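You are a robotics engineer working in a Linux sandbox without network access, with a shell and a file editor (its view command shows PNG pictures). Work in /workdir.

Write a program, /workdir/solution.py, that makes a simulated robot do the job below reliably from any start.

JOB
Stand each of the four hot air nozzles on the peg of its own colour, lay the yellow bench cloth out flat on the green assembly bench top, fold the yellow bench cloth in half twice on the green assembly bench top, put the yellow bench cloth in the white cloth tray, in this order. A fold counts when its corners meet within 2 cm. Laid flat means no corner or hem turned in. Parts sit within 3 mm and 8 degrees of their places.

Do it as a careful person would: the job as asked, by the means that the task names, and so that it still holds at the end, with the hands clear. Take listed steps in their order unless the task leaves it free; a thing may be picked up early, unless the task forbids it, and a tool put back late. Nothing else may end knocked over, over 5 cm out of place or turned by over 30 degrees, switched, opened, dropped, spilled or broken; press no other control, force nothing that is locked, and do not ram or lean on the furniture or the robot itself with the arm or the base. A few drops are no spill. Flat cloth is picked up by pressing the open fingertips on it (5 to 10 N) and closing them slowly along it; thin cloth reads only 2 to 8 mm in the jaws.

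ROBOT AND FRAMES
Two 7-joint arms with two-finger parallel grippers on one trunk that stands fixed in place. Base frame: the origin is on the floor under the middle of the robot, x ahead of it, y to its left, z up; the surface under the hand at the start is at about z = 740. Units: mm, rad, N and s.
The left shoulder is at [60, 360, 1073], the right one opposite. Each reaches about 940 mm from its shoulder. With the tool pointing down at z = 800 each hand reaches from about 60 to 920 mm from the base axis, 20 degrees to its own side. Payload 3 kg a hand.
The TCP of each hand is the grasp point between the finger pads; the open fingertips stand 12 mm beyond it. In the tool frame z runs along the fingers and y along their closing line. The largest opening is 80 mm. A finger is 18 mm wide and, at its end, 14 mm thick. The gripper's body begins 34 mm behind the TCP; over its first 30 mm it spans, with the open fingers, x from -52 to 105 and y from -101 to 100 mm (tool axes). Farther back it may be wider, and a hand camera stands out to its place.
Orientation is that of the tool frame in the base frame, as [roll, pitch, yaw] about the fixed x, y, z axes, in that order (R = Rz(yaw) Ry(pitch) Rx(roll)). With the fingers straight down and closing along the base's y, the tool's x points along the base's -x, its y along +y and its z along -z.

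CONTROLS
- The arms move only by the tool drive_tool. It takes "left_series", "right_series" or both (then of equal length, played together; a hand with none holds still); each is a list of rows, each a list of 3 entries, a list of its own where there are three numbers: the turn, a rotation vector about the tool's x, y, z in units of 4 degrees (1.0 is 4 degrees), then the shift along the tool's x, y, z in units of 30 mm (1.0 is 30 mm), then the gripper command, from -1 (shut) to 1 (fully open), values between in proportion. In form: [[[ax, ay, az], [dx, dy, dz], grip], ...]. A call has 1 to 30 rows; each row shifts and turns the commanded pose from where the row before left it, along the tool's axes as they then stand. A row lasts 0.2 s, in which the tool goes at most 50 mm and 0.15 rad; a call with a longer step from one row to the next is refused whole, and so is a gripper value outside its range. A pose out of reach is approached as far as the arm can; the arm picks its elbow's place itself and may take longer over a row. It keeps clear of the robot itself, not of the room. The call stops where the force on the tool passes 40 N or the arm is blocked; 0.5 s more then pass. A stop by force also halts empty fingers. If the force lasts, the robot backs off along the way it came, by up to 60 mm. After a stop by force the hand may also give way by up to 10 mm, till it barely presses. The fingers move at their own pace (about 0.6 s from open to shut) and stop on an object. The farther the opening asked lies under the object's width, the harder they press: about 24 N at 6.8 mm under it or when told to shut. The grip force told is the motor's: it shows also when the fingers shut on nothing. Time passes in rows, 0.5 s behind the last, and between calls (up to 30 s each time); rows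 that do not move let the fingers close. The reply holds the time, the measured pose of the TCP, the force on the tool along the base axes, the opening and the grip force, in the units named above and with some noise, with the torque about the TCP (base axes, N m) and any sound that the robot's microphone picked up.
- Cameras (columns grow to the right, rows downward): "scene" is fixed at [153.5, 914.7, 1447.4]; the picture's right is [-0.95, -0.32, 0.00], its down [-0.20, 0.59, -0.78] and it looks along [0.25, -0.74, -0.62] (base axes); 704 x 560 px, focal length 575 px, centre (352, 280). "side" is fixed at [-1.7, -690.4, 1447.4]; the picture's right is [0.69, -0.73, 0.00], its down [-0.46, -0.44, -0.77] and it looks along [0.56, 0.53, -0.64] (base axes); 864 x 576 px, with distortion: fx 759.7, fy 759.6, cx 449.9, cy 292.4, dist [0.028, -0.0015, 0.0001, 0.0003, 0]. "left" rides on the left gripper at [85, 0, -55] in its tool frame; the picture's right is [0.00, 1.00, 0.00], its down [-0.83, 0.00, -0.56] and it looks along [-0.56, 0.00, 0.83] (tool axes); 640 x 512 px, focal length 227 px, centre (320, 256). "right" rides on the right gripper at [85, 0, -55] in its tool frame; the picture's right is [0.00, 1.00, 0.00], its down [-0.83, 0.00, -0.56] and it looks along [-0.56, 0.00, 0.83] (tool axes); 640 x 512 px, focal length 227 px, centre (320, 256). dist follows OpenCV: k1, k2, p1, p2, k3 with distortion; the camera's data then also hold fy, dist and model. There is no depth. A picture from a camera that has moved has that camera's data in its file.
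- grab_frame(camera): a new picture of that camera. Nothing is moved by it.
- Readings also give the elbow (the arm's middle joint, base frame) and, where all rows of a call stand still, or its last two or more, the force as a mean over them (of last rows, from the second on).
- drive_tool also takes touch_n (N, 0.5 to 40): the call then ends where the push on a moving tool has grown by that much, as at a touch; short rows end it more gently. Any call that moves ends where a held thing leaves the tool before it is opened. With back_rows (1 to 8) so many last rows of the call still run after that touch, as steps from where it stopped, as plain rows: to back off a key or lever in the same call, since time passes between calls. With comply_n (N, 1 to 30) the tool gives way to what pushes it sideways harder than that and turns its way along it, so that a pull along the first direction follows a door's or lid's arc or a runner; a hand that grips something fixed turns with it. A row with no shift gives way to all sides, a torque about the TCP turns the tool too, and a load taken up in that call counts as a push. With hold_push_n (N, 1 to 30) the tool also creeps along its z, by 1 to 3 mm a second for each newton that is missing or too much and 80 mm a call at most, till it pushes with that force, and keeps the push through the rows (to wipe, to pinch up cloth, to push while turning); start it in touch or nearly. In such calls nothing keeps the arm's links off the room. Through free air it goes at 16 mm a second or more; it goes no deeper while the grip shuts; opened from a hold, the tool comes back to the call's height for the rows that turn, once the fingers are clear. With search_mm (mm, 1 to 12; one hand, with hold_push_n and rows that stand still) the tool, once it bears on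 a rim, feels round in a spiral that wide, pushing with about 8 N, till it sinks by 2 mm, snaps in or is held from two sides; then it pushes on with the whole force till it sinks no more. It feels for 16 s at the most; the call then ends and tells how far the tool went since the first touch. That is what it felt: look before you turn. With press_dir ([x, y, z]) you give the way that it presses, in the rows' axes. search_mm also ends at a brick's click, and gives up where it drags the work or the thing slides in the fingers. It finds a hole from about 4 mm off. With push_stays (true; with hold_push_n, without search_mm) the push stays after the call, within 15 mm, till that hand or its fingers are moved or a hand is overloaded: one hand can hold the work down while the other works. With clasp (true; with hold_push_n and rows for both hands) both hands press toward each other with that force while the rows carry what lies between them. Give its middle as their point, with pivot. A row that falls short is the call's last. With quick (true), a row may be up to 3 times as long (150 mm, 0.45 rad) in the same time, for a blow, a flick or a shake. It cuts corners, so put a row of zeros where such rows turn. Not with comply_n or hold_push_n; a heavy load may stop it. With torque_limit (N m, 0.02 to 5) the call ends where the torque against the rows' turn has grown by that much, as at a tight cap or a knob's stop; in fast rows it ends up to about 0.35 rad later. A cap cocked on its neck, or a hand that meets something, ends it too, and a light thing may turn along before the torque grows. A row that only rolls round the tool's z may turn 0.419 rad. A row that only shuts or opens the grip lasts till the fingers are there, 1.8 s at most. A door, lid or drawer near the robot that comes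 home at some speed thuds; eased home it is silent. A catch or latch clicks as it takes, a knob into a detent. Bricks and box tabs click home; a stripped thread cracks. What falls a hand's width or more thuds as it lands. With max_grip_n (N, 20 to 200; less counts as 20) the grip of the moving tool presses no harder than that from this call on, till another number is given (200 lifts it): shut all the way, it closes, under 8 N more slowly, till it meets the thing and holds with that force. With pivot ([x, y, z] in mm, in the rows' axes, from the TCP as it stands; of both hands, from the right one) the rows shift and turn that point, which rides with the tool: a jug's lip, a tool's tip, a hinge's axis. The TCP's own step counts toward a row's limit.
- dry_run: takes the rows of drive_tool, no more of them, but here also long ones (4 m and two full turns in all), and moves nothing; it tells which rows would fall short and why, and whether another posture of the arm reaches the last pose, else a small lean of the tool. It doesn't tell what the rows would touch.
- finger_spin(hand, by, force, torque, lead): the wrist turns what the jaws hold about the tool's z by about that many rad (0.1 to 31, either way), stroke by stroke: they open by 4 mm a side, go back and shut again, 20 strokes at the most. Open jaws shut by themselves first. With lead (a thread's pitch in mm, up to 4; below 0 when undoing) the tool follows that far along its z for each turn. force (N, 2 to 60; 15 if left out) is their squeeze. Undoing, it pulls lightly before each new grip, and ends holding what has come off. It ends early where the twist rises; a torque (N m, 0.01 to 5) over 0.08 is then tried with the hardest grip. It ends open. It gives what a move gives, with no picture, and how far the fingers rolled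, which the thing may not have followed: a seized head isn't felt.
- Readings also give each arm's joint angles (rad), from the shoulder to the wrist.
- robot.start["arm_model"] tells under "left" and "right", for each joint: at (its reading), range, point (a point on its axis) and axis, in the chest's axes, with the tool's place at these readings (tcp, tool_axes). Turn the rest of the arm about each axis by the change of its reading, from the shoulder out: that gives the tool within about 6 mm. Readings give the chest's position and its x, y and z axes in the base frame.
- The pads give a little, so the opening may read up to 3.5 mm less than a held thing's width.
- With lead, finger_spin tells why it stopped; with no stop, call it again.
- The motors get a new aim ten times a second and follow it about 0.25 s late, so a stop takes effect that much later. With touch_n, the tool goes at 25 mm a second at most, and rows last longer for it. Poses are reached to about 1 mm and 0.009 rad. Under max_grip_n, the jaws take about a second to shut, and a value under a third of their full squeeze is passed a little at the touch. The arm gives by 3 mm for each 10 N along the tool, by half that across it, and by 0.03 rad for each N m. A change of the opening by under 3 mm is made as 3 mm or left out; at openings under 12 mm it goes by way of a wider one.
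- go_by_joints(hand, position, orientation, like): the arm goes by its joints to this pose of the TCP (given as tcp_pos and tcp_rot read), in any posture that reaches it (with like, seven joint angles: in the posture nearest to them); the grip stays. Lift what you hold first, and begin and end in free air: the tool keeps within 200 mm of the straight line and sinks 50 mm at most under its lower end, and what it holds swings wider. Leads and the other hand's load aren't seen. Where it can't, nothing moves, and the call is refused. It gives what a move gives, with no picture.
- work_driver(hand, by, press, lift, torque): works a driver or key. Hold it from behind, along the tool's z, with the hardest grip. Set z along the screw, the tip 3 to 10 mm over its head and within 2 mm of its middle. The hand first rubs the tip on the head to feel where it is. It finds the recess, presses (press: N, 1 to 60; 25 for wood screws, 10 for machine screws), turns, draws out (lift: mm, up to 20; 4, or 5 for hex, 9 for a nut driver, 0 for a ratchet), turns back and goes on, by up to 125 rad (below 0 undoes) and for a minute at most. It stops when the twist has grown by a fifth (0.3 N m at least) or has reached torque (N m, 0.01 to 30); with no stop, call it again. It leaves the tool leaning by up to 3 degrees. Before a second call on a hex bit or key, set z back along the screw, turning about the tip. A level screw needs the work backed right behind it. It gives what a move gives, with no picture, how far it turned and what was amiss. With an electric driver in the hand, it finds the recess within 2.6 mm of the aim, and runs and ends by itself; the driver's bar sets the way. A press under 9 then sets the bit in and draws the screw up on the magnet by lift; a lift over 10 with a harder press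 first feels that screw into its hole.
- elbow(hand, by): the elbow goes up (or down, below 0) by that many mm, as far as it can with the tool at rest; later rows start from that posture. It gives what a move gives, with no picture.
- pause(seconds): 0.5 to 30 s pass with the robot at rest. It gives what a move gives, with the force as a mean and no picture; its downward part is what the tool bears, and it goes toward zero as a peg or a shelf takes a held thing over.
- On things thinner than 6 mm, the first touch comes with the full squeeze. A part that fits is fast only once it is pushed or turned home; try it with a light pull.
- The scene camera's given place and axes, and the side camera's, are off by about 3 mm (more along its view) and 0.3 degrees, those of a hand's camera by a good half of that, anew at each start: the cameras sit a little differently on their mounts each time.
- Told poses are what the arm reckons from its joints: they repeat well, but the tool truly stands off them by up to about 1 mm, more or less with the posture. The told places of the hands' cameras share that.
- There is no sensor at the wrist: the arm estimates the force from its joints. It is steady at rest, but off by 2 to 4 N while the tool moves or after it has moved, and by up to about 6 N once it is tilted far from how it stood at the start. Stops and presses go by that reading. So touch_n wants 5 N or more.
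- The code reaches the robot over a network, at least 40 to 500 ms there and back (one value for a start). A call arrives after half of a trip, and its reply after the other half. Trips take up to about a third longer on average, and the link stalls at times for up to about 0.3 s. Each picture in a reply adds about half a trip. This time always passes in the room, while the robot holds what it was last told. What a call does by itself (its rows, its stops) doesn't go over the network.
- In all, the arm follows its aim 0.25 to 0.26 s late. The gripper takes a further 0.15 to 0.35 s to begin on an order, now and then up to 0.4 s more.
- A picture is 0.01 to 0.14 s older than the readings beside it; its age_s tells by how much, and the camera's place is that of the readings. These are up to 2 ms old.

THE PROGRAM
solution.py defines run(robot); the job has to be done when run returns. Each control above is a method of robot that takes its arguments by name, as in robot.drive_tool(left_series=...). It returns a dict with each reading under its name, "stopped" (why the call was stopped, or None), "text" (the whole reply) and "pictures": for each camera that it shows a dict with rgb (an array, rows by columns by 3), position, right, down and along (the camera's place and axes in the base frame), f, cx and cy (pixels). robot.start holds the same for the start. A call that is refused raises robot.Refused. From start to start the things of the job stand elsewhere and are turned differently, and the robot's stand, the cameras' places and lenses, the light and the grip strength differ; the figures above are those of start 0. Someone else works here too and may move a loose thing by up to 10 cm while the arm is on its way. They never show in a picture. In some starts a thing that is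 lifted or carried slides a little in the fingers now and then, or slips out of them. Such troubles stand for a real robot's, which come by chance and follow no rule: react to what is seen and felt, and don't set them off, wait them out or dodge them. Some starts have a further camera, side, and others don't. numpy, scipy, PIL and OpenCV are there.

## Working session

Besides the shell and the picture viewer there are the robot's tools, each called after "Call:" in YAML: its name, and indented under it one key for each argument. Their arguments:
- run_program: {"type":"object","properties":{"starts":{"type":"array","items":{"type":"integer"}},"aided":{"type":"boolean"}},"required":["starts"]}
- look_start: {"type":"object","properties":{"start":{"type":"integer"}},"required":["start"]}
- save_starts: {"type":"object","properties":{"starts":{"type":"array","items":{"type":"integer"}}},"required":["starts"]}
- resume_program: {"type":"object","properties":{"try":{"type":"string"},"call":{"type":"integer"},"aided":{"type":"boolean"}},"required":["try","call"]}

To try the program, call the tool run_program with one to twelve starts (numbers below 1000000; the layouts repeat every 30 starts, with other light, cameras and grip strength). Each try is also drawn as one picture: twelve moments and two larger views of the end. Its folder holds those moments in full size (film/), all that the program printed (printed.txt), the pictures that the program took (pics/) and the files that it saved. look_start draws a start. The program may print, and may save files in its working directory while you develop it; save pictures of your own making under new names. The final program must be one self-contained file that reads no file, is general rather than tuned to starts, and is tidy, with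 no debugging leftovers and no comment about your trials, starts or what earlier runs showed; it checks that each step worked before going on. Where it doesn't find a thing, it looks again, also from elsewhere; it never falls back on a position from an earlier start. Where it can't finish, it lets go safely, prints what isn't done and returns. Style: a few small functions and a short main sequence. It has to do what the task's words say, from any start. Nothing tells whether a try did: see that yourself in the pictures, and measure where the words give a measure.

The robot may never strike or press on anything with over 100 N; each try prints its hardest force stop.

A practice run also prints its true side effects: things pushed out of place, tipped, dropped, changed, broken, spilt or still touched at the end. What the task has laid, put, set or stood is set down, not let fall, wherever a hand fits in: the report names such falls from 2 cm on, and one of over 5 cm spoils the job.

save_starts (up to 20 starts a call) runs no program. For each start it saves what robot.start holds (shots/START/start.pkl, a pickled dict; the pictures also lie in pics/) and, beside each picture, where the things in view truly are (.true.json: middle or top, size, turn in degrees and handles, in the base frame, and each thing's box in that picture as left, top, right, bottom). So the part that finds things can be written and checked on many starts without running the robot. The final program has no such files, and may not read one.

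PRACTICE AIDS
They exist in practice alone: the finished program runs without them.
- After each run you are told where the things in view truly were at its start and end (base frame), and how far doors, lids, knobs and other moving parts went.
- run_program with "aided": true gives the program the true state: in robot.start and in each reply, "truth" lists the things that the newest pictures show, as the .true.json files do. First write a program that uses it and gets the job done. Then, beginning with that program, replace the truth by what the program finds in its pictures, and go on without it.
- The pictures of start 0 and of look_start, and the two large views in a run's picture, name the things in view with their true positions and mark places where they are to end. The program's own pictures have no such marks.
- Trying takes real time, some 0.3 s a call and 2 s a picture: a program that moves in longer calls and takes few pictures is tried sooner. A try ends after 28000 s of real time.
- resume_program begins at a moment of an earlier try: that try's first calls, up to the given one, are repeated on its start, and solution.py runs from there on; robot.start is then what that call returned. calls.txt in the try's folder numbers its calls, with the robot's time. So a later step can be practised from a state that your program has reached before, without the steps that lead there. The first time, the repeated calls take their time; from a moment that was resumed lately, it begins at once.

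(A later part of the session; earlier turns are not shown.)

View /workdir/view/a.png

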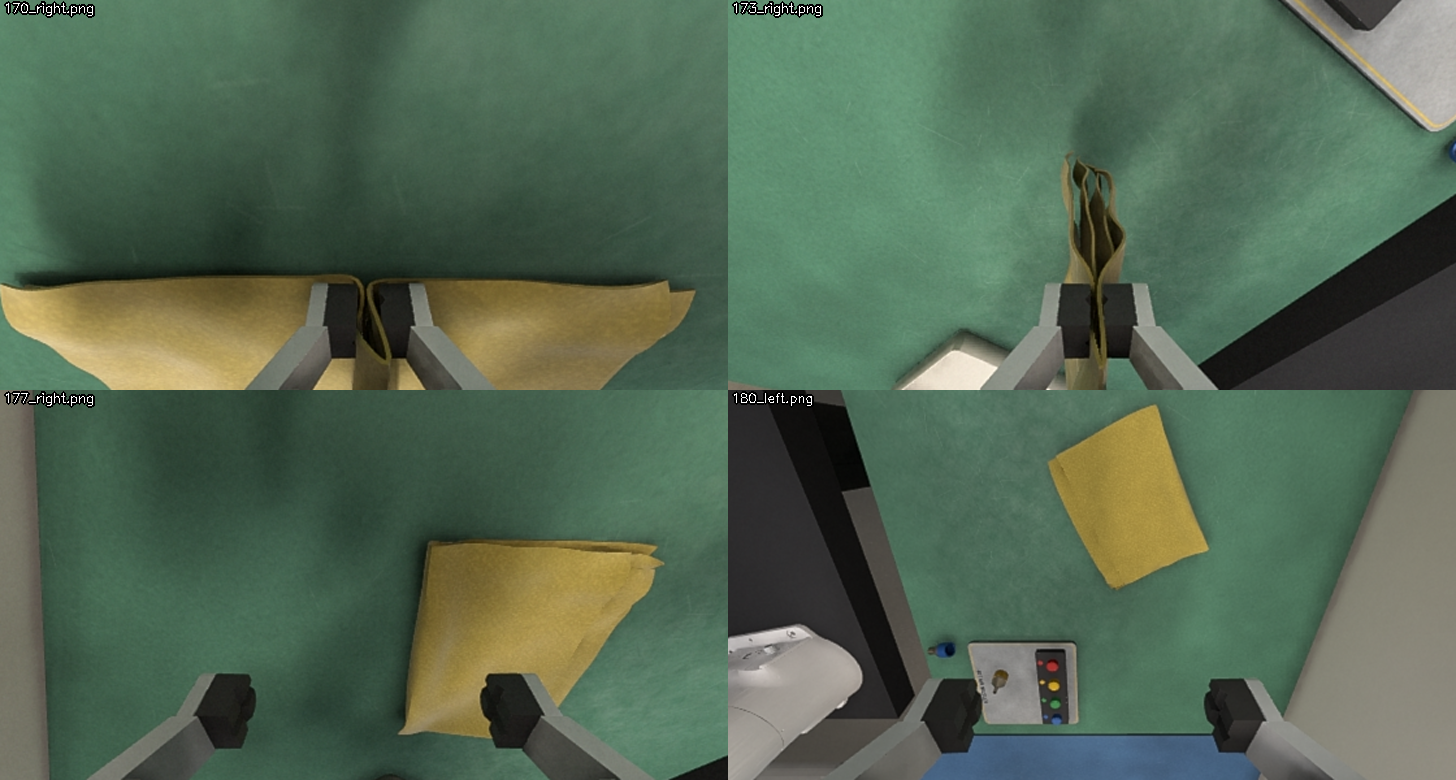

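```bash
cd /workdir && wc -l src/*.py && cat src/a_rig.py
```

```text
  279 src/a_rig.py
  222 src/b_noz_see.py
  169 src/c_noz_do.py
  113 src/d_cloth_see.py
   52 src/dbg.py
  339 src/e_cloth_do.py
   28 src/f_main.py
   13 src/x1.py
   31 src/x10.py
   22 src/x11.py
   29 src/x12.py
   26 src/x13.py
   16 src/x14.py
    7 src/x15.py
   15 src/x16.py
   16 src/x17.py
   14 src/x18.py
    7 src/x2.py
   32 src/x3.py
   30 src/x4.py
   52 src/x5.py
   38 src/x6.py
   40 src/x7.py
   10 src/x8.py
   48 src/x9.py
 1648 total
"""Stand four nozzles on their pegs, spread a cloth, fold it twice and put it in the tray.

Lengths are in mm and angles in degrees, in the robot's base frame.
"""
from contextlib import suppress
from functools import cached_property
from itertools import product
from typing import NamedTuple

import cv2
import numpy as np
from scipy import ndimage
from scipy.optimize import least_squares
from scipy.spatial.transform import Rotation

BENCH_Z = 740.0
BENCH_TINT = np.array([-0.33, 0.0, -0.20], np.float32)
HANDS = ("left", "right")
SIDE = {"left": 1, "right": -1}
UP = np.array([0.0, 0.0, 1.0])


class Trouble(Exception):
    """A step could not be carried out."""


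class Slipped(Exception):
    """A grip missed or was lost; the step can be tried again."""


def vec(*values):
    return np.array(values, float)


def unit(v):
    return np.asarray(v, float) / max(np.linalg.norm(v), 1e-9)


def length(v):
    return float(np.linalg.norm(v))


def heading(angle):
    """The level unit vector at this angle from the x axis."""
    return vec(np.cos(np.radians(angle)), np.sin(np.radians(angle)), 0)


def bearing(v):
    return float(np.degrees(np.arctan2(v[1], v[0])))


def wrap(angle, middle=0.0, period=360.0):
    return (angle - middle + period / 2) % period - period / 2 + middle


def at_height(p, z):
    return vec(p[0], p[1], z)


# ---------------------------------------------------------------- moving

FINGERS_DOWN = np.diag([-1.0, 1.0, -1.0])
SHOULDER = {"left": vec(60, 360, 1073), "right": vec(60, -360, 1073)}


class Pose(NamedTuple):
    """A hand's aim. At yaw 0 its camera is on the robot's side; tilt lowers the camera."""
    p: np.ndarray
    yaw: float = 0.0
    tilt: float = 0.0
    roll: float = 0.0
    jaw: float = 80.0
    step: float = 45.0

    @property
    def axes(self):
        turn = Rotation.from_euler("ZYX", [self.yaw, -self.tilt, self.roll], degrees=True)
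        return turn.as_matrix() @ FINGERS_DOWN

    def but(self, **changes):
        return self._replace(**changes)

    def moved(self, shift, **changes):
        return self._replace(p=self.p + shift, **changes)

    def backed(self, distance, **changes):
        return self.moved(-distance * self.axes[:, 2], **changes)

    def at_height(self, z, **changes):
        return self._replace(p=at_height(self.p, z), **changes)

    def touching(self, z):
        """The pose at the height where the lowest edge of its fingertips is at z."""
        return self.at_height(z + abs(self.axes[2]) @ (9, self.jaw / 2 + 14, 12))

    def towards(self, other, share):
        return Pose(*(a + (b - a) * share for a, b in zip(self, other)))


def eased(pose, hand="right"):
    """Leans a pose that the arm could not reach upright: inwards near its shoulder, outwards far from it."""
    out = pose.p - SHOULDER[hand]
    far, leans = length(out[:2]), np.radians(np.arange(60))
    wrist = np.hypot(far - 210 * np.sin(leans) - 88 * np.cos(leans), out[2] + 210 * np.cos(leans) - 88 * np.sin(leans))
    lean = np.argmax(wrist <= max(690, wrist.min())) - np.clip((300 - far) / 3.5, 0, 25)
    tilt, roll, _ = lean * heading(bearing(out) - pose.yaw)
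    return pose.but(tilt=pose.tilt + tilt, roll=pose.roll + roll)


def rows_needed(start, end):
    turn = length([end.yaw - start.yaw, end.tilt - start.tilt, end.roll - start.roll])
    return int(np.ceil(max(length(end.p - start.p) / end.step, turn / min(7.5, end.step / 2), 1)))


def row_between(start, end):
    turn = Rotation.from_matrix(start.axes.T @ end.axes).as_rotvec(degrees=True)
    shift = start.axes.T @ (end.p - start.p)
    return [(turn / 4).tolist(), (shift / 30).tolist(), float(np.clip(end.jaw / 40 - 1, -1, 1))]


class Rig:
    """Moves the hands through lists of poses and keeps the latest readings."""

    def __init__(self, robot):
        self.robot = robot
        self.reading = robot.start
        self.aim = {hand: Pose(None) for hand in HANDS}
        self.mount = {hand: np.zeros(6) for hand in HANDS}
        for hand in HANDS:
            self.aim[hand] = self.measured(hand)

    def measured(self, hand):
        axes = Rotation.from_euler("xyz", self.reading[hand + "_tcp_rot"]).as_matrix()
        yaw, pitch, roll = Rotation.from_matrix(axes @ FINGERS_DOWN).as_euler("ZYX", degrees=True)
        aim = self.aim[hand]
        return Pose(vec(*self.reading[hand + "_tcp_pos"]), wrap(yaw, aim.yaw), -pitch, roll, aim.jaw)

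    def opening(self, hand):
        return self.reading[hand + "_opening"]

    def holds(self, hand):
        return self.aim[hand].jaw == 0 and self.opening(hand) > 0.7

    def track(self, paths):
        """Every hand's pose, row by row, from its present aim along its path."""
        track = {hand: [self.aim[hand]] for hand in paths}
        for leg in zip(*paths.values()):
            starts = [track[hand][-1] for hand in paths]
            count = max(map(rows_needed, starts, leg))
            for hand, start, end in zip(paths, starts, leg):
                track[hand] += [start.towards(end, (i + 1) / count) for i in range(count)]
        return track

    def move(self, paths, **options):
        """Follows the paths together. Returns why it ended early, or None."""
        track = self.track(paths)
        for first in range(0, len(next(iter(track.values()))) - 1, 30):
            part = {hand: poses[first:first + 31] for hand, poses in track.items()}
            series = {hand + "_series": list(map(row_between, poses, poses[1:])) for hand, poses in part.items()}
            self.reading = self.robot.drive_tool(**series, **options)
            reason = self.reading["stopped"] or next((key for key in self.reading if "out of reach" in key), None)
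            for hand, poses in part.items():
                self.aim[hand] = poses[-1].but(step=45.0)
                if reason or "hold_push_n" in options:
                    self.aim[hand] = self.measured(hand)
            if reason:
                return reason
        return None

    def go(self, hand, *poses, **options):
        return self.move({hand: poses}, **options)

    def travel(self, hand, pose):
        """Takes an empty hand to a pose in free air, and sets its elbow upright if that has drifted aside."""
        pose = eased(pose, hand)
        self.go(hand, pose)
        if abs(self.reading[hand + "_joint angles"][2]) > 0.5:
            swing = bearing(pose.p - SHOULDER[hand])
            shoulder, wrist = -SIDE[hand] * np.radians([swing, swing - pose.yaw])
            turn = Rotation.from_matrix(pose.axes).as_euler("xyz")
            with suppress(self.robot.Refused):
                self.reading = self.robot.go_by_joints(hand=hand, position=pose.p.tolist(), orientation=turn.tolist(),
                                                       like=[float(shoulder), 0, 0, 2.2, 0, 1, float(wrist)])
                self.aim[hand] = pose

    def look(self, hand):
        return View(self.robot.grab_frame(camera=hand)["pictures"][hand], self.mount[hand])


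# ---------------------------------------------------------------- seeing

def bench_green(logs):
    return (logs[..., 0] - logs[..., 1] < -0.15) & (logs[..., 2] - logs[..., 1] < -0.05)


class View:
    """A picture with its camera; mount corrects the camera's place and turn in its own axes."""

    def __init__(self, picture, mount=np.zeros(6)):
        self.picture = picture
        self.rgb = np.ascontiguousarray(picture["rgb"])
        axes = np.array([picture["right"], picture["down"], picture["along"]], float).T
        self.place = vec(*picture["position"]) + axes @ mount[:3]
        self.axes = axes @ Rotation.from_rotvec(mount[3:], degrees=True).as_matrix()
        self.focal = picture["f"]
        self.centre = vec(picture["cx"], picture["cy"]) - 0.5

    def pixel(self, points):
        local = (np.asarray(points, float) - self.place) @ self.axes
        return self.centre + self.focal * local[..., :2] / np.maximum(local[..., 2:], 1e-3)

    def ray(self, pixels):
        flat = (np.asarray(pixels, float) - self.centre) / self.focal
        return np.concatenate([flat, np.ones_like(flat[..., :1])], -1) @ self.axes.T

    def on_level(self, pixels, z):
        rays = self.ray(pixels)
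        return self.place + rays * (z - self.place[2]) / np.minimum(rays[..., 2:], -1e-6)

    @cached_property
    def logs(self):
        """Log red, green and blue, balanced so that the green bench top has its usual tint."""
        logs = np.log(cv2.GaussianBlur(self.rgb.astype(np.float32), (0, 0), 0.8) + 6)
        tints = (logs - logs[..., 1:2])[bench_green(logs)]
        return logs + BENCH_TINT - np.median(tints, 0) if len(tints) > 15000 else logs

    @cached_property
    def bench(self):
        return bench_green(self.logs)

    @cached_property
    def cues(self):
        """How strongly each pixel looks like each collar colour, or like metal, from -1 to 1."""
        red, green, blue = np.moveaxis(self.logs, -1, 0)
        coarse = np.clip(self.logs[::2, ::2] * 44, 0, 255).astype(np.uint8)
        ground = cv2.resize(cv2.medianBlur(coarse, 41), red.shape[::-1]) / np.float32(44)
        blue_bench = ndimage.maximum_filter(ground[..., 2] - ground[..., 0], 41) > 0.4
        yellow_hue = np.minimum(red - green + 0.1, green - red + 0.45)
        green_hue = np.minimum(green - blue, green - red) - 0.2
        cues = {"red": np.minimum(red - green - 0.45, green - blue + 0.3),
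                "yellow": np.minimum(green - blue - 0.6, 2 * yellow_hue) - 9 * ndimage.maximum_filter(self.cloth, 9),
                "green": 2 * np.minimum(green - (red + blue) / 2 - 0.36, green_hue),
                "blue": np.minimum(blue - red - np.where(blue_bench, 0.66, 0.4), blue - green - 0.1)}
        change = self.logs - ground
        strange = np.linalg.norm(change - 0.85 * change.mean(-1, keepdims=True), axis=-1)
        cues["metal"] = np.minimum(2.5 * (strange - 0.1), -np.max(list(cues.values()), 0))
        return {name: np.clip(cue / 0.15, -1, 1) for name, cue in cues.items()}

    @cached_property
    def cloth(self):
        """The pixels of the patches of cloth yellow that are larger than a nozzle or run out of the picture."""
        red, green, blue = np.moveaxis(self.logs, -1, 0)
        yellow = (green - blue > 0.42) & (red - green > -0.08) & (red - green < 0.5)
        core = ndimage.binary_opening(yellow, np.ones((3, 3)))
        _, patches, stats, middles = cv2.connectedComponentsWithStats(core.astype(np.uint8))
        left, top, width, _, pixels = stats.T
        large = (self.area(middles, pixels, BENCH_Z + 15) > 1300) | (left == 0) | (top == 0) | (left + width == red.shape[1])
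        sheen = (green - blue > 0.24) & (red - green > -0.08)
        return ndimage.binary_fill_holes(ndimage.binary_dilation(core & large[patches], iterations=4, mask=sheen & ~self.bench))

    def area(self, middles, pixels, z):
        """The area, square to the line of sight, of patches of so many pixels that lie at this height."""
        depths = (self.on_level(middles, z) - self.place) @ self.axes[:, 2]
        return pixels * (depths / self.focal) ** 2 / np.linalg.norm(self.ray(middles), axis=-1)

    def sample(self, image, points, outside=0.0):
        """The image's values where the points show; outside where the hand hides them."""
        columns, rows = np.moveaxis(self.pixel(points), -1, 0)
        values = ndimage.map_coordinates(image, [rows, columns], order=1, cval=outside)
        hidden = (rows > 430) | ((rows > 312) & (np.abs(columns - self.centre[0]) > 75))
        return np.where(hidden, outside, values)


def blobs(view, colour, z, least, most):
    """The middle pixels of the patches of a colour whose area, taken at this height, lies between the bounds."""
    mask = ndimage.binary_opening(view.cues[colour] > -0.3, np.ones((3, 3)))
    _, _, stats, middles = cv2.connectedComponentsWithStats(mask.astype(np.uint8))
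    areas = view.area(middles[1:], stats[1:, cv2.CC_STAT_AREA], z)
    return middles[1:][(areas > least) & (areas < most)]
```

```bash
cd /workdir && cat src/d_cloth_see.py
```

```text
# ---------------------------------------------------------------- finding the cloth and the tray

CLOTH_LONG, CLOTH_SHORT = 420.0, 300.0
TRAY_LONG, TRAY_SHORT, TRAY_RIM_Z, TRAY_FLOOR_Z = 285.0, 215.0, 770.0, 744.0
MAP_ORIGIN = vec(200, -450, BENCH_Z + 2)
MAP = MAP_ORIGIN + np.moveaxis(np.indices((850, 1100, 1))[..., 0], 0, -1)


class Box(NamedTuple):
    long: float
    short: float
    turn: float


class Patch:
    """The cloth as it shows on the bench: its cells and its outline, both a millimetre apart."""

    def __init__(self, mask):
        columns, rows = cv2.findContours(mask.astype(np.uint8), cv2.RETR_EXTERNAL, cv2.CHAIN_APPROX_NONE)[0][0][:, 0].T
        outline = ndimage.gaussian_filter1d(MAP[rows, columns], 1.5, axis=0, mode="wrap")
        run = np.cumsum(np.linalg.norm(outline - np.roll(outline, 1, 0), axis=1))
        self.outline = outline[np.searchsorted(run, np.arange(run[-1]))]
        self.cells = MAP[mask]
        self.middle = self.cells.mean(0)

    @cached_property
    def box(self):
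        """The smallest rectangle round the cloth, with the bearing of its long side."""
        _, (first, second), turn = cv2.minAreaRect(self.outline[:, :2].astype(np.float32))
        return Box(max(first, second), min(first, second), wrap(turn + 90 * (second > first), 0, 180))

    def extreme(self, direction):
        reach = self.outline @ direction
        return self.outline[reach > reach.max() - 1].mean(0)

    @cached_property
    def quad(self):
        """The outermost places towards the box's four corners, as [near, far] by [right, left]."""
        return vec(*([self.extreme(heading(self.box.turn + angle)) for angle in end] for end in ((-135, 135), (-45, 45))))

    def edge(self, start, direction):
        """Where a line from inside leaves the cloth."""
        offsets = self.outline - start
        aside = np.abs(np.cross(offsets, direction)[:, 2])
        return start + (offsets[aside < 12] @ direction)[offsets[aside < 12] @ direction > 0].mean() * direction

    def hem_flaw(self, end):
        """How far the near (0) or the far (1) end is from being a straight short hem."""
        right, left = self.quad[end]
        gaps = np.linalg.norm(np.linspace(right, left, 20)[:, None] - self.outline, axis=-1).min(1)
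        return gaps.max() + abs(length(left - right) - (CLOTH_SHORT - 5))

    def is_nearly_flat(self):
        return len(self.cells) > 0.9 * CLOTH_LONG * CLOTH_SHORT and self.box.short < CLOTH_SHORT + 20

    def is_folded(self, folds):
        """Whether the outline is that of the cloth lying flat after so many folds, with nothing turned in or astray."""
        long, short = (CLOTH_LONG, CLOTH_SHORT, CLOTH_LONG / 2, CLOTH_SHORT / 2)[folds:folds + 2]
        lengths = np.linalg.norm(self.quad[1] - self.quad[0], axis=-1)
        widths = np.linalg.norm(self.quad[:, 1] - self.quad[:, 0], axis=-1)
        full = lengths.min() > long - 15 and widths.min() > short - 15 and len(self.cells) > 0.965 * long * short
        return full and self.box.long < long + 18 and self.box.short < short + (15, 13, 18)[folds]


def cloth_patch(view):
    """The largest patch of cloth in the view, or None."""
    mask = view.sample(view.cloth.astype(np.float32), MAP) > 0.5
    count, labels, stats, _ = cv2.connectedComponentsWithStats(mask.astype(np.uint8))
    areas = stats[1:, cv2.CC_STAT_AREA]
    return Patch(labels == 1 + areas.argmax()) if count > 1 and areas.max() > 3000 else None


class Tray(NamedTuple):
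    """The tray's middle and the bearing of its long side."""
    x: float
    y: float
    turn: float

    def point(self, x, y, z):
        return vec(self.x, self.y, z) + x * heading(self.turn) + y * heading(self.turn + 90)

    def holds(self, patch):
        offsets = (patch.outline - self.point(0, 0, 0)) @ vec(heading(self.turn), heading(self.turn + 90)).T
        return (np.abs(offsets) < (TRAY_LONG / 2 + 4, TRAY_SHORT / 2 + 4)).all()

    def rim(self, margin=0.0):
        """Places all round the rim, so far outside it."""
        corners = vec([1, 1], [1, -1], [-1, -1], [-1, 1], [1, 1]) * (TRAY_LONG / 2 + margin, TRAY_SHORT / 2 + margin)
        local = np.concatenate([np.linspace(a, b, 24, endpoint=False) for a, b in zip(corners, corners[1:])])
        return vec(self.x, self.y, TRAY_RIM_Z) + local @ vec(heading(self.turn), heading(self.turn + 90))


def fit_tray(view):
    """The tray, if the view shows a white rim of its size with darker or coloured things outside."""
    red, green, blue = np.moveaxis(view.logs, -1, 0)
    level = np.median(red[view.bench]) if view.bench.any() else np.inf
    white = np.clip(np.minimum.reduce([red - level - 0.35, red - green + 0.13, blue - green + 0.35]) / 0.1, -1, 1)

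    def score(guesses, margins=(4, 12)):
        rims = vec(*([Tray(*guess).rim(sign * margin) for sign in (-1, 1) for margin in margins] for guess in guesses))
        inside, outside = np.split(view.sample(white, rims), 2, axis=1)
        return (inside - outside).mean((1, 2)) / 2

    _, _, stats, middles = cv2.connectedComponentsWithStats((white > 0).astype(np.uint8))
    places = view.on_level(middles[1:][stats[1:, cv2.CC_STAT_AREA] > 3000], TRAY_RIM_Z)
    guesses = [(x + dx, y + dy, turn) for x, y, _ in places for dx, dy in product((-30, 0, 30), repeat=2) for turn in range(-90, 90, 15)]
    if not guesses:
        return None
    rough, _ = climb(lambda g: score(g, (8, 20, 35)), vec(*guesses), vec(20, 20, 8), -np.inf, np.inf)
    best, match = climb(score, rough[None], vec(8, 8, 3), -np.inf, np.inf)
    return Tray(best[0], best[1], wrap(best[2], 0, 180)) if match > 0.55 else None
```

```bash
cd /workdir && cat src/e_cloth_do.py src/f_main.py
```

```text
# ---------------------------------------------------------------- handling cloth

OTHER = {"left": "right", "right": "left"}
OUTWARD = {"left": -90.0, "right": 90.0}
PINCH_Z = 750.5
TOUCH_Z = BENCH_Z + 12
SIDE_INSET, HEM_INSET = 17.0, 24.0


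class Lane(NamedTuple):
    """The free strip of bench between the panel and the tray, and balls for what stands beside it."""
    near: float
    y: float
    tray: Tray
    balls: np.ndarray

    def point(self, x, y=0.0, z=BENCH_Z):
        return vec(self.near + x, self.y + y, z)

    def contains(self, patch):
        offsets = patch.outline - self.point(240)
        return (np.abs(offsets[:, :2]) < (270, 205)).all()

    def allows(self, grips):
        """Whether the hands reach these grips, with nothing but cloth under them or between the fingers."""
        return all(280 < length((grip.p - SHOULDER[hand])[:2]) < 797 and clearance(grip.but(jaw=jaw), self.balls) > 3
                   for hand, (grip, _) in grips.items() for jaw in (grip.jaw, 0))


def look_down(rig, hand, place):
    rig.travel(hand, Pose(place, OUTWARD[hand], -8))
    return rig.look(hand)


def park(rig, hand):
    rig.travel(hand, Pose(vec(470, 520 * SIDE[hand], 1000), OUTWARD[hand]))


def find_tray(rig, near):
    """The tray and a view of it, looking from further places if need be."""
    for shift in ((0, 0, 0), (0, -150, 40), (0, 130, 40), (150, 0, 40), (-130, 0, 40)):
        view = look_down(rig, "left", at_height(near, 1100) + shift)
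        if tray := fit_tray(view):
            return tray, view
    raise Trouble("the tray was not found")


def find_lane(rig, site):
    tray, view = find_tray(rig, site.panel.point(0, 680))
    green = view.sample(view.bench.astype(np.float32), MAP[:, ::10]).mean(1)
    front = MAP[np.argmax(green > 0.5 * green.max()), 0, 0]
    racked = [Nozzle(colour, site.rack.peg(colour), UP) for colour in TUBE_RADIUS]
    balls = np.r_[obstacles(site, racked), [(*(place - 7 * UP), 7) for place in tray.rim(-3)]]
    return Lane(max(front + 15, 350), (site.panel.point(0, 110)[1] + tray.rim()[:, 1].min()) / 2, tray, balls)


def find_cloth(rig, lane):
    """The cloth as seen from above its middle, looking from further places if need be."""
    park(rig, "right")
    for x, y in ((210, 0), (210, 280), (100, -180), (380, 100)):
        if patch := cloth_patch(look_down(rig, "left", lane.point(x, y, 1100))):
            centred = length((patch.middle - lane.point(x, y))[:2]) < 140
            return patch if centred else cloth_patch(look_down(rig, "left", at_height(patch.middle, 1100))) or patch
    raise Trouble("the cloth was not found")


def ridge_grip(hand, place, direction, jaw=36):
    """A grip that raises a ridge in the top layer, running this way from the place."""
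    return Pose(at_height(place, PINCH_Z), wrap(bearing(direction), OUTWARD[hand]), jaw=jaw), 2 * direction


def edge_grip(edge, inward, depth, yaw):
    """A grip on all layers: one finger stays so deep on the cloth while the other pushes its edge up."""
    yaw, jaw = wrap(bearing(inward) - 90, yaw, 180), depth + 10
    pose = Pose(at_height(edge + (depth - jaw / 2) * inward, PINCH_Z), yaw, roll=2 * inward @ heading(yaw + 90), jaw=jaw)
    return pose, (jaw / 2 - 2) * inward


def hold(rig, paths):
    """Moves hands that hold the cloth, and tells if one of them has lost it or was held up."""
    rig.move(paths)
    for hand, poses in paths.items():
        if not rig.holds(hand) or length(rig.measured(hand).p - poses[-1].p) > 25:
            raise Slipped


def pinch(rig, grips):
    """Presses open fingertips on the cloth and closes them slowly; a grip is a pose and its slide meanwhile."""
    rig.move({hand: [grip.at_height(860), grip.at_height(785)] for hand, (grip, _) in grips.items()})
    if any(length((rig.measured(hand).p - grip.p)[:2]) > 5 for hand, (grip, _) in grips.items()):
        raise Slipped
    if rig.move({hand: [grip.but(step=8)] for hand, (grip, _) in grips.items()}, touch_n=18):
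        rig.move({hand: [grip.at_height(max(PINCH_Z, rig.aim[hand].p[2] - 3.5), step=2)] for hand, (grip, _) in grips.items()})
    closing = {}
    for hand, (grip, slide) in grips.items():
        jaws = [*np.linspace(grip.jaw, 13, 7)[1:], 0, 0]
        closing[hand] = [rig.aim[hand].moved(slide * (1 - jaw / grip.jaw), jaw=jaw) for jaw in jaws]
    if rig.move(closing):
        rig.move({hand: [rig.aim[hand].moved(-2 * UP)] * 2 for hand in grips})
    hold(rig, {hand: [rig.aim[hand].moved(25 * UP, step=13)] for hand in grips})


def release(rig, hands, shift=np.zeros(3), jaw=40):
    """Opens the hands while they shift, and takes them up."""
    opened = {hand: rig.aim[hand].moved(shift, jaw=jaw, step=8) for hand in hands}
    rig.move({hand: [pose, pose, pose.moved(shift / 4 + 40 * UP, step=15), eased(Pose(pose.p + 100 * UP, pose.yaw, jaw=jaw), hand)]
              for hand, pose in opened.items()})


def put_down(rig, lane):
    """Lets go and takes the hands away; cloth that hangs from the last one is first lowered in the lane's middle."""
    for hand in sorted(HANDS, key=rig.holds):
        pose = rig.aim[hand]
        if rig.holds(hand) and not rig.holds(OTHER[hand]) and pose.p[2] > 810:
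            places = at_height(pose.p, 1100), lane.point(200, 0, 1100), lane.point(200, 0, 790)
            rig.go(hand, *(eased(Pose(place, pose.yaw, jaw=0), hand) for place in places))
        release(rig, [hand])
        park(rig, hand)


def hand_line(rig):
    """The middle, length and turn of the line from the right hand to the left."""
    left, right = rig.aim["left"].p, rig.aim["right"].p
    return (left + right) / 2, length((left - right)[:2]), bearing(left - right) - 90


def carry_line(rig, span, places, end_turn=0.0, step=40):
    """Carries the cloth in both hands, this far apart, through places of their middle; it turns on the first leg."""
    middle, _, turn = hand_line(rig)
    paths = {hand: [] for hand in HANDS}
    for end in places:
        pieces = int(np.ceil(max(abs(end_turn - turn) / 20, length(end - middle) / 160, 1)))
        for share in np.arange(1, pieces + 1) / pieces:
            place, angle = middle + share * (end - middle), turn + share * (end_turn - turn)
            for hand in HANDS:
                offset = SIDE[hand] * span / 2 * heading(angle + 90)
                paths[hand].append(eased(Pose(place + offset, angle + OUTWARD[hand], jaw=0, step=step), hand))
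        middle, turn = end, end_turn
    hold(rig, paths)


def stretch(rig, most):
    """Parts the hands until the cloth between them is taut, to this span at most, and returns the span to keep."""
    more = (most - hand_line(rig)[1]) / 2
    rig.move({hand: [rig.aim[hand].moved(vec(0, more * SIDE[hand], 0), step=6)] for hand in HANDS}, touch_n=5)
    return hand_line(rig)[1] - 8


def landing(end, ahead, hang, drag):
    """The way down for cloth that hangs so far: a curve to the end that keeps it taut and drags its tail."""
    shares = np.linspace(1, (end[2] - TOUCH_Z) / hang, 5)
    backs = (hang + drag) * (shares + shares ** 2) / 2
    places = [at_height(end - (back - backs[-1] + 20) * ahead, TOUCH_Z + share * hang) for share, back in zip(shares, backs)]
    return [places[0] + 30 * UP - 8 * ahead, *places, end]


# ---------------------------------------------------------------- laying the cloth flat

def take_tip(rig, lane, patch, outwardness, hands):
    """Pinches the outermost tip that one of these hands can get at, and returns that hand."""
    for tip in patch.outline[np.argsort(-outwardness)[::8]]:
        inward = unit(patch.cells[np.linalg.norm(patch.cells - tip, axis=1) < 55].mean(0) - tip)
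        for hand in sorted(hands, key=lambda hand: SIDE[hand] * (lane.y - tip[1])):
            grips = {hand: edge_grip(tip, inward, 40, OUTWARD[hand] * 0.7)}
            if lane.allows(grips):
                if OTHER[hand] in hands:
                    park(rig, OTHER[hand])
                pinch(rig, grips)
                return hand
    raise Slipped


def take_diagonal(rig, lane, patch, favoured):
    """Hangs the cloth from one hand and trails it on the bench, so that the other can take the farthest corner.

    Goes on from hand to hand until they hold opposite corners."""
    offsets = patch.outline - patch.middle
    holder = take_tip(rig, lane, patch, np.linalg.norm(offsets, axis=1) + offsets @ favoured, HANDS)
    for _ in range(4):
        side, taker = SIDE[holder], OTHER[holder]
        ahead = heading(38 * side)
        places = [lane.point(150, 0, 1050), *landing(lane.point(450, 230 * side, 900), ahead, 490, 160)]
        hold(rig, {holder: [eased(Pose(place, -140 * side, jaw=0), holder) for place in places]})
        patch = cloth_patch(look_down(rig, taker, lane.point(170, -20 * side, 1040)))
        if not patch or (places[-1] - patch.extreme(-ahead)) @ ahead < 190:
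            raise Slipped
        take_tip(rig, lane, patch, patch.outline @ -ahead, [taker])
        if hand_line(rig)[1] > 345:
            return
        rig.go(holder, eased(Pose(lane.point(420, 175 * side, 785), -140 * side, jaw=0), holder))
        release(rig, [holder])
        park(rig, holder)
        holder = taker
    raise Slipped


def hem_grip(hand, corner, other_corner, patch):
    """A grip just inside a corner, along the hem that runs to the other one."""
    hem = unit(at_height(other_corner - corner, 0))
    inward = np.cross(UP, hem) * np.sign(np.cross(hem, patch.middle - corner)[2])
    return ridge_grip(hand, corner + SIDE_INSET * hem + HEM_INSET * inward, hem)


def take_short_hem(rig, lane):
    """Lays the cloth down doubled along its held diagonal, and moves one hand to the corner next to the other's."""
    mover, keeper = HANDS if lane.y > 0 else HANDS[::-1]
    carry_line(rig, 360, [lane.point(330, 0, 1050)])
    carry_line(rig, stretch(rig, 470), landing(lane.point(70, 0, 795), heading(180), 250, 45))
    rig.go(mover, rig.aim[mover].but(p=lane.point(70, 175 * SIDE[mover], 778)))
    release(rig, [mover])
    patch = cloth_patch(look_down(rig, mover, lane.point(230, 60 * SIDE[mover], 1060)))
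    grips = patch and {mover: hem_grip(mover, patch.extreme(heading(27 * SIDE[keeper])), rig.aim[keeper].p, patch)}
    if not grips or not lane.allows(grips):
        raise Slipped
    pinch(rig, grips)


def short_hem_grips(patch):
    """Grips for both hands on the corners of the neater end of the cloth, if that is a short hem across the lane."""
    end = min((0, 1), key=patch.hem_flaw)
    right, left = patch.quad[end]
    if patch.hem_flaw(end) < 36 and patch.box.long > 340 and abs(patch.box.turn) < 45:
        return {"left": hem_grip("left", left, right, patch), "right": hem_grip("right", right, left, patch)}
    return None


def spread(rig, lane, way, slack=False):
    """Lifts the cloth by its held short hem and draws it out along the lane, away from the robot or (-1) towards it."""
    middle, span, turn = hand_line(rig)
    widest = CLOTH_SHORT - 2 * SIDE_INSET
    span = np.clip(span + 3, 200, widest)
    places = landing(lane.point(455 if way > 0 else 22, 0, 770), way * heading(0), CLOTH_LONG - HEM_INSET, 25)
    carry_line(rig, span, [at_height(middle, 850)], turn)
    carry_line(rig, span, [places[0] + vec(60 * way, 0, -20)])
    carry_line(rig, stretch(rig, widest + 9) if slack else span, places)
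    release(rig, HANDS)


def smooth(rig, lane, patch):
    """Draws one end outwards under shut fingertips that wipe out to its corners, which unrolls the other end too."""
    end = int(patch.middle[0] < lane.near + 238)
    outward, aside = (2 * end - 1) * heading(patch.box.turn), heading(patch.box.turn + 90)
    draw = np.clip(abs(patch.quad[end, :, 0].mean() - lane.near - (5, 480)[end]), 25, 70)
    paths = {}
    for hand, corner in zip(("right", "left"), patch.quad[end]):
        place = patch.edge(corner - 60 * outward - 36 * SIDE[hand] * aside, outward) - 12 * outward
        places = [place + out * outward + wide * SIDE[hand] * aside for out, wide in ((0, 0), (draw - 6, 3), (draw, 46))]
        wipe = [eased(Pose(place, patch.box.turn + OUTWARD[hand], jaw=0, step=8), hand).touching(BENCH_Z) for place in places]
        above = [wipe[0].moved(rise * UP, step=45) for rise in (100, 22)]
        paths[hand] = [*above, *wipe, wipe[-1].moved(25 * UP, step=12), wipe[-1].moved(120 * UP, step=45)]
    rig.move(paths)


def lay_out(rig, lane, patch, favoured):
    """Spreads the cloth by a short hem, which has to be found first unless it lies ready."""
    if (grips := short_hem_grips(patch)) and lane.allows(grips):
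        pinch(rig, grips)
        spread(rig, lane, -1 if hand_line(rig)[0][0] > patch.middle[0] else 1)
    else:
        take_diagonal(rig, lane, patch, favoured)
        take_short_hem(rig, lane)
        spread(rig, lane, 1, slack=True)


# ---------------------------------------------------------------- folding and stowing

def middle_grips(patch, jaw=36, inset=SIDE_INSET, ahead=1):
    """Grips on the two long sides, so far ahead of their middles."""
    right, left = patch.quad.mean(0) + ahead * heading(patch.box.turn)
    across = unit(left - right)
    return {hand: ridge_grip(hand, patch.edge((left + right) / 2, way) - inset * way, -way, jaw)
            for hand, way in (("left", across), ("right", -across))}


def double_grips(patch):
    """Wide grips on the very edges take both layers. The half that will lie on top has the shorter way round."""
    return middle_grips(patch, 80, 8, -7)


def fold(rig, grips, hang, end, direction):
    """Lifts the cloth by its middle line until the halves hang together, and draws it down on its side."""
    pinch(rig, grips)
    middle, span, turn = hand_line(rig)
    places = landing(end, heading(direction), hang, 50)
    carry_line(rig, span + 3, [at_height(middle, places[0][2])], turn, 30)
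    carry_line(rig, span + 3, places, wrap(direction, 0, 180), 30)
    release(rig, HANDS, 8 * heading(direction))


def fold_once(rig, lane, grips):
    fold(rig, grips, CLOTH_LONG / 2, lane.point(137, 71, 764), 120)


def fold_again(rig, lane, grips):
    fold(rig, grips, CLOTH_SHORT / 2 - 20, lane.point(290, 15, 766), 30)


def closed_corner_grip(patch):
    """A grip on the last fold next to the corner where all layers are joined."""
    ahead = heading(wrap(patch.box.turn + 90, 45, 180))
    edge = patch.edge(patch.middle + 85 * np.cross(UP, ahead), ahead)
    return {"left": edge_grip(edge, -ahead, 34, bearing(ahead) - 90)}


def stow(rig, lane, grips):
    """Draws the folded cloth by its closed corner round to the tray's far corner and slantwise over the rim."""
    tray, _ = find_tray(rig, vec(lane.tray.x, lane.tray.y, 0))
    pinch(rig, grips)
    way = ((190, -290, 780, -110), (185, -135, 803, -45), (-40, 25, 803, -5), (-95, 52, 768, 0))
    hold(rig, {"left": [eased(Pose(tray.point(x, y, z), tray.turn + yaw, jaw=0, step=25), "left") for x, y, z, yaw in way]})
    release(rig, ["left"], jaw=26)


def put_cloth_away(rig, site):
    """Goes by what the cloth looks like: flat, it is folded and then stowed; after a mishap it is laid out anew."""
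    lane = find_lane(rig, site)
    steps = ((middle_grips, fold_once), (double_grips, fold_again), (closed_corner_grip, stow))
    folds, wipes = -1, 0
    for attempt in range(40):
        patch = find_cloth(rig, lane)
        folds = next((count for count in range(3) if count <= folds + 1 and patch.is_folded(count)), -1)
        if folds == 2 and patch.middle[1] > lane.y + 200:
            lane = find_lane(rig, site)
            if lane.tray.holds(patch):
                return
        try:
            if folds >= 0 and lane.allows(grips := steps[folds][0](patch)):
                steps[folds][1](rig, lane, grips)
            elif wipes < 3 and patch.is_nearly_flat() and lane.contains(patch):
                folds, wipes = -1, wipes + 1
                smooth(rig, lane, patch)
            else:
                folds, wipes = -1, 0
                lay_out(rig, lane, patch, min(attempt, 1) * 0.3 * heading(137 * attempt))
        except Slipped:
            put_down(rig, lane)
    raise Trouble("the cloth could not be folded and put in the tray")


# ---------------------------------------------------------------- the job

def withdraw(rig):
    """Sets down anything still held, and takes the open hands up and aside."""
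    for hand in HANDS:
        pose = rig.aim[hand] = rig.measured(hand)
        if rig.holds(hand):
            rig.go(hand, eased(Pose(at_height(pose.p, TOUCH_Z + 8), pose.yaw, jaw=0, step=10), hand), touch_n=7)
            release(rig, [hand])
        rig.go(hand, eased(Pose(at_height(rig.aim[hand].p, 980), pose.yaw), hand))


def run(robot):
    rig = Rig(robot)
    undone = ["standing the nozzles on their pegs", "folding the cloth and putting it in the tray"]
    try:
        rig.go("left", Pose(vec(520, 300, 1060), 0, -25))
        site = rack_nozzles(rig, find_site(rig))
        undone.pop(0)
        put_cloth_away(rig, site)
        undone = ["the last check of the nozzles"]
        rack_nozzles(rig, site)
        print("The job is done.")
    except (Trouble, robot.Refused) as trouble:
        print(f"Not done: {'; '.join(undone)} ({trouble}).")
    withdraw(rig)
```

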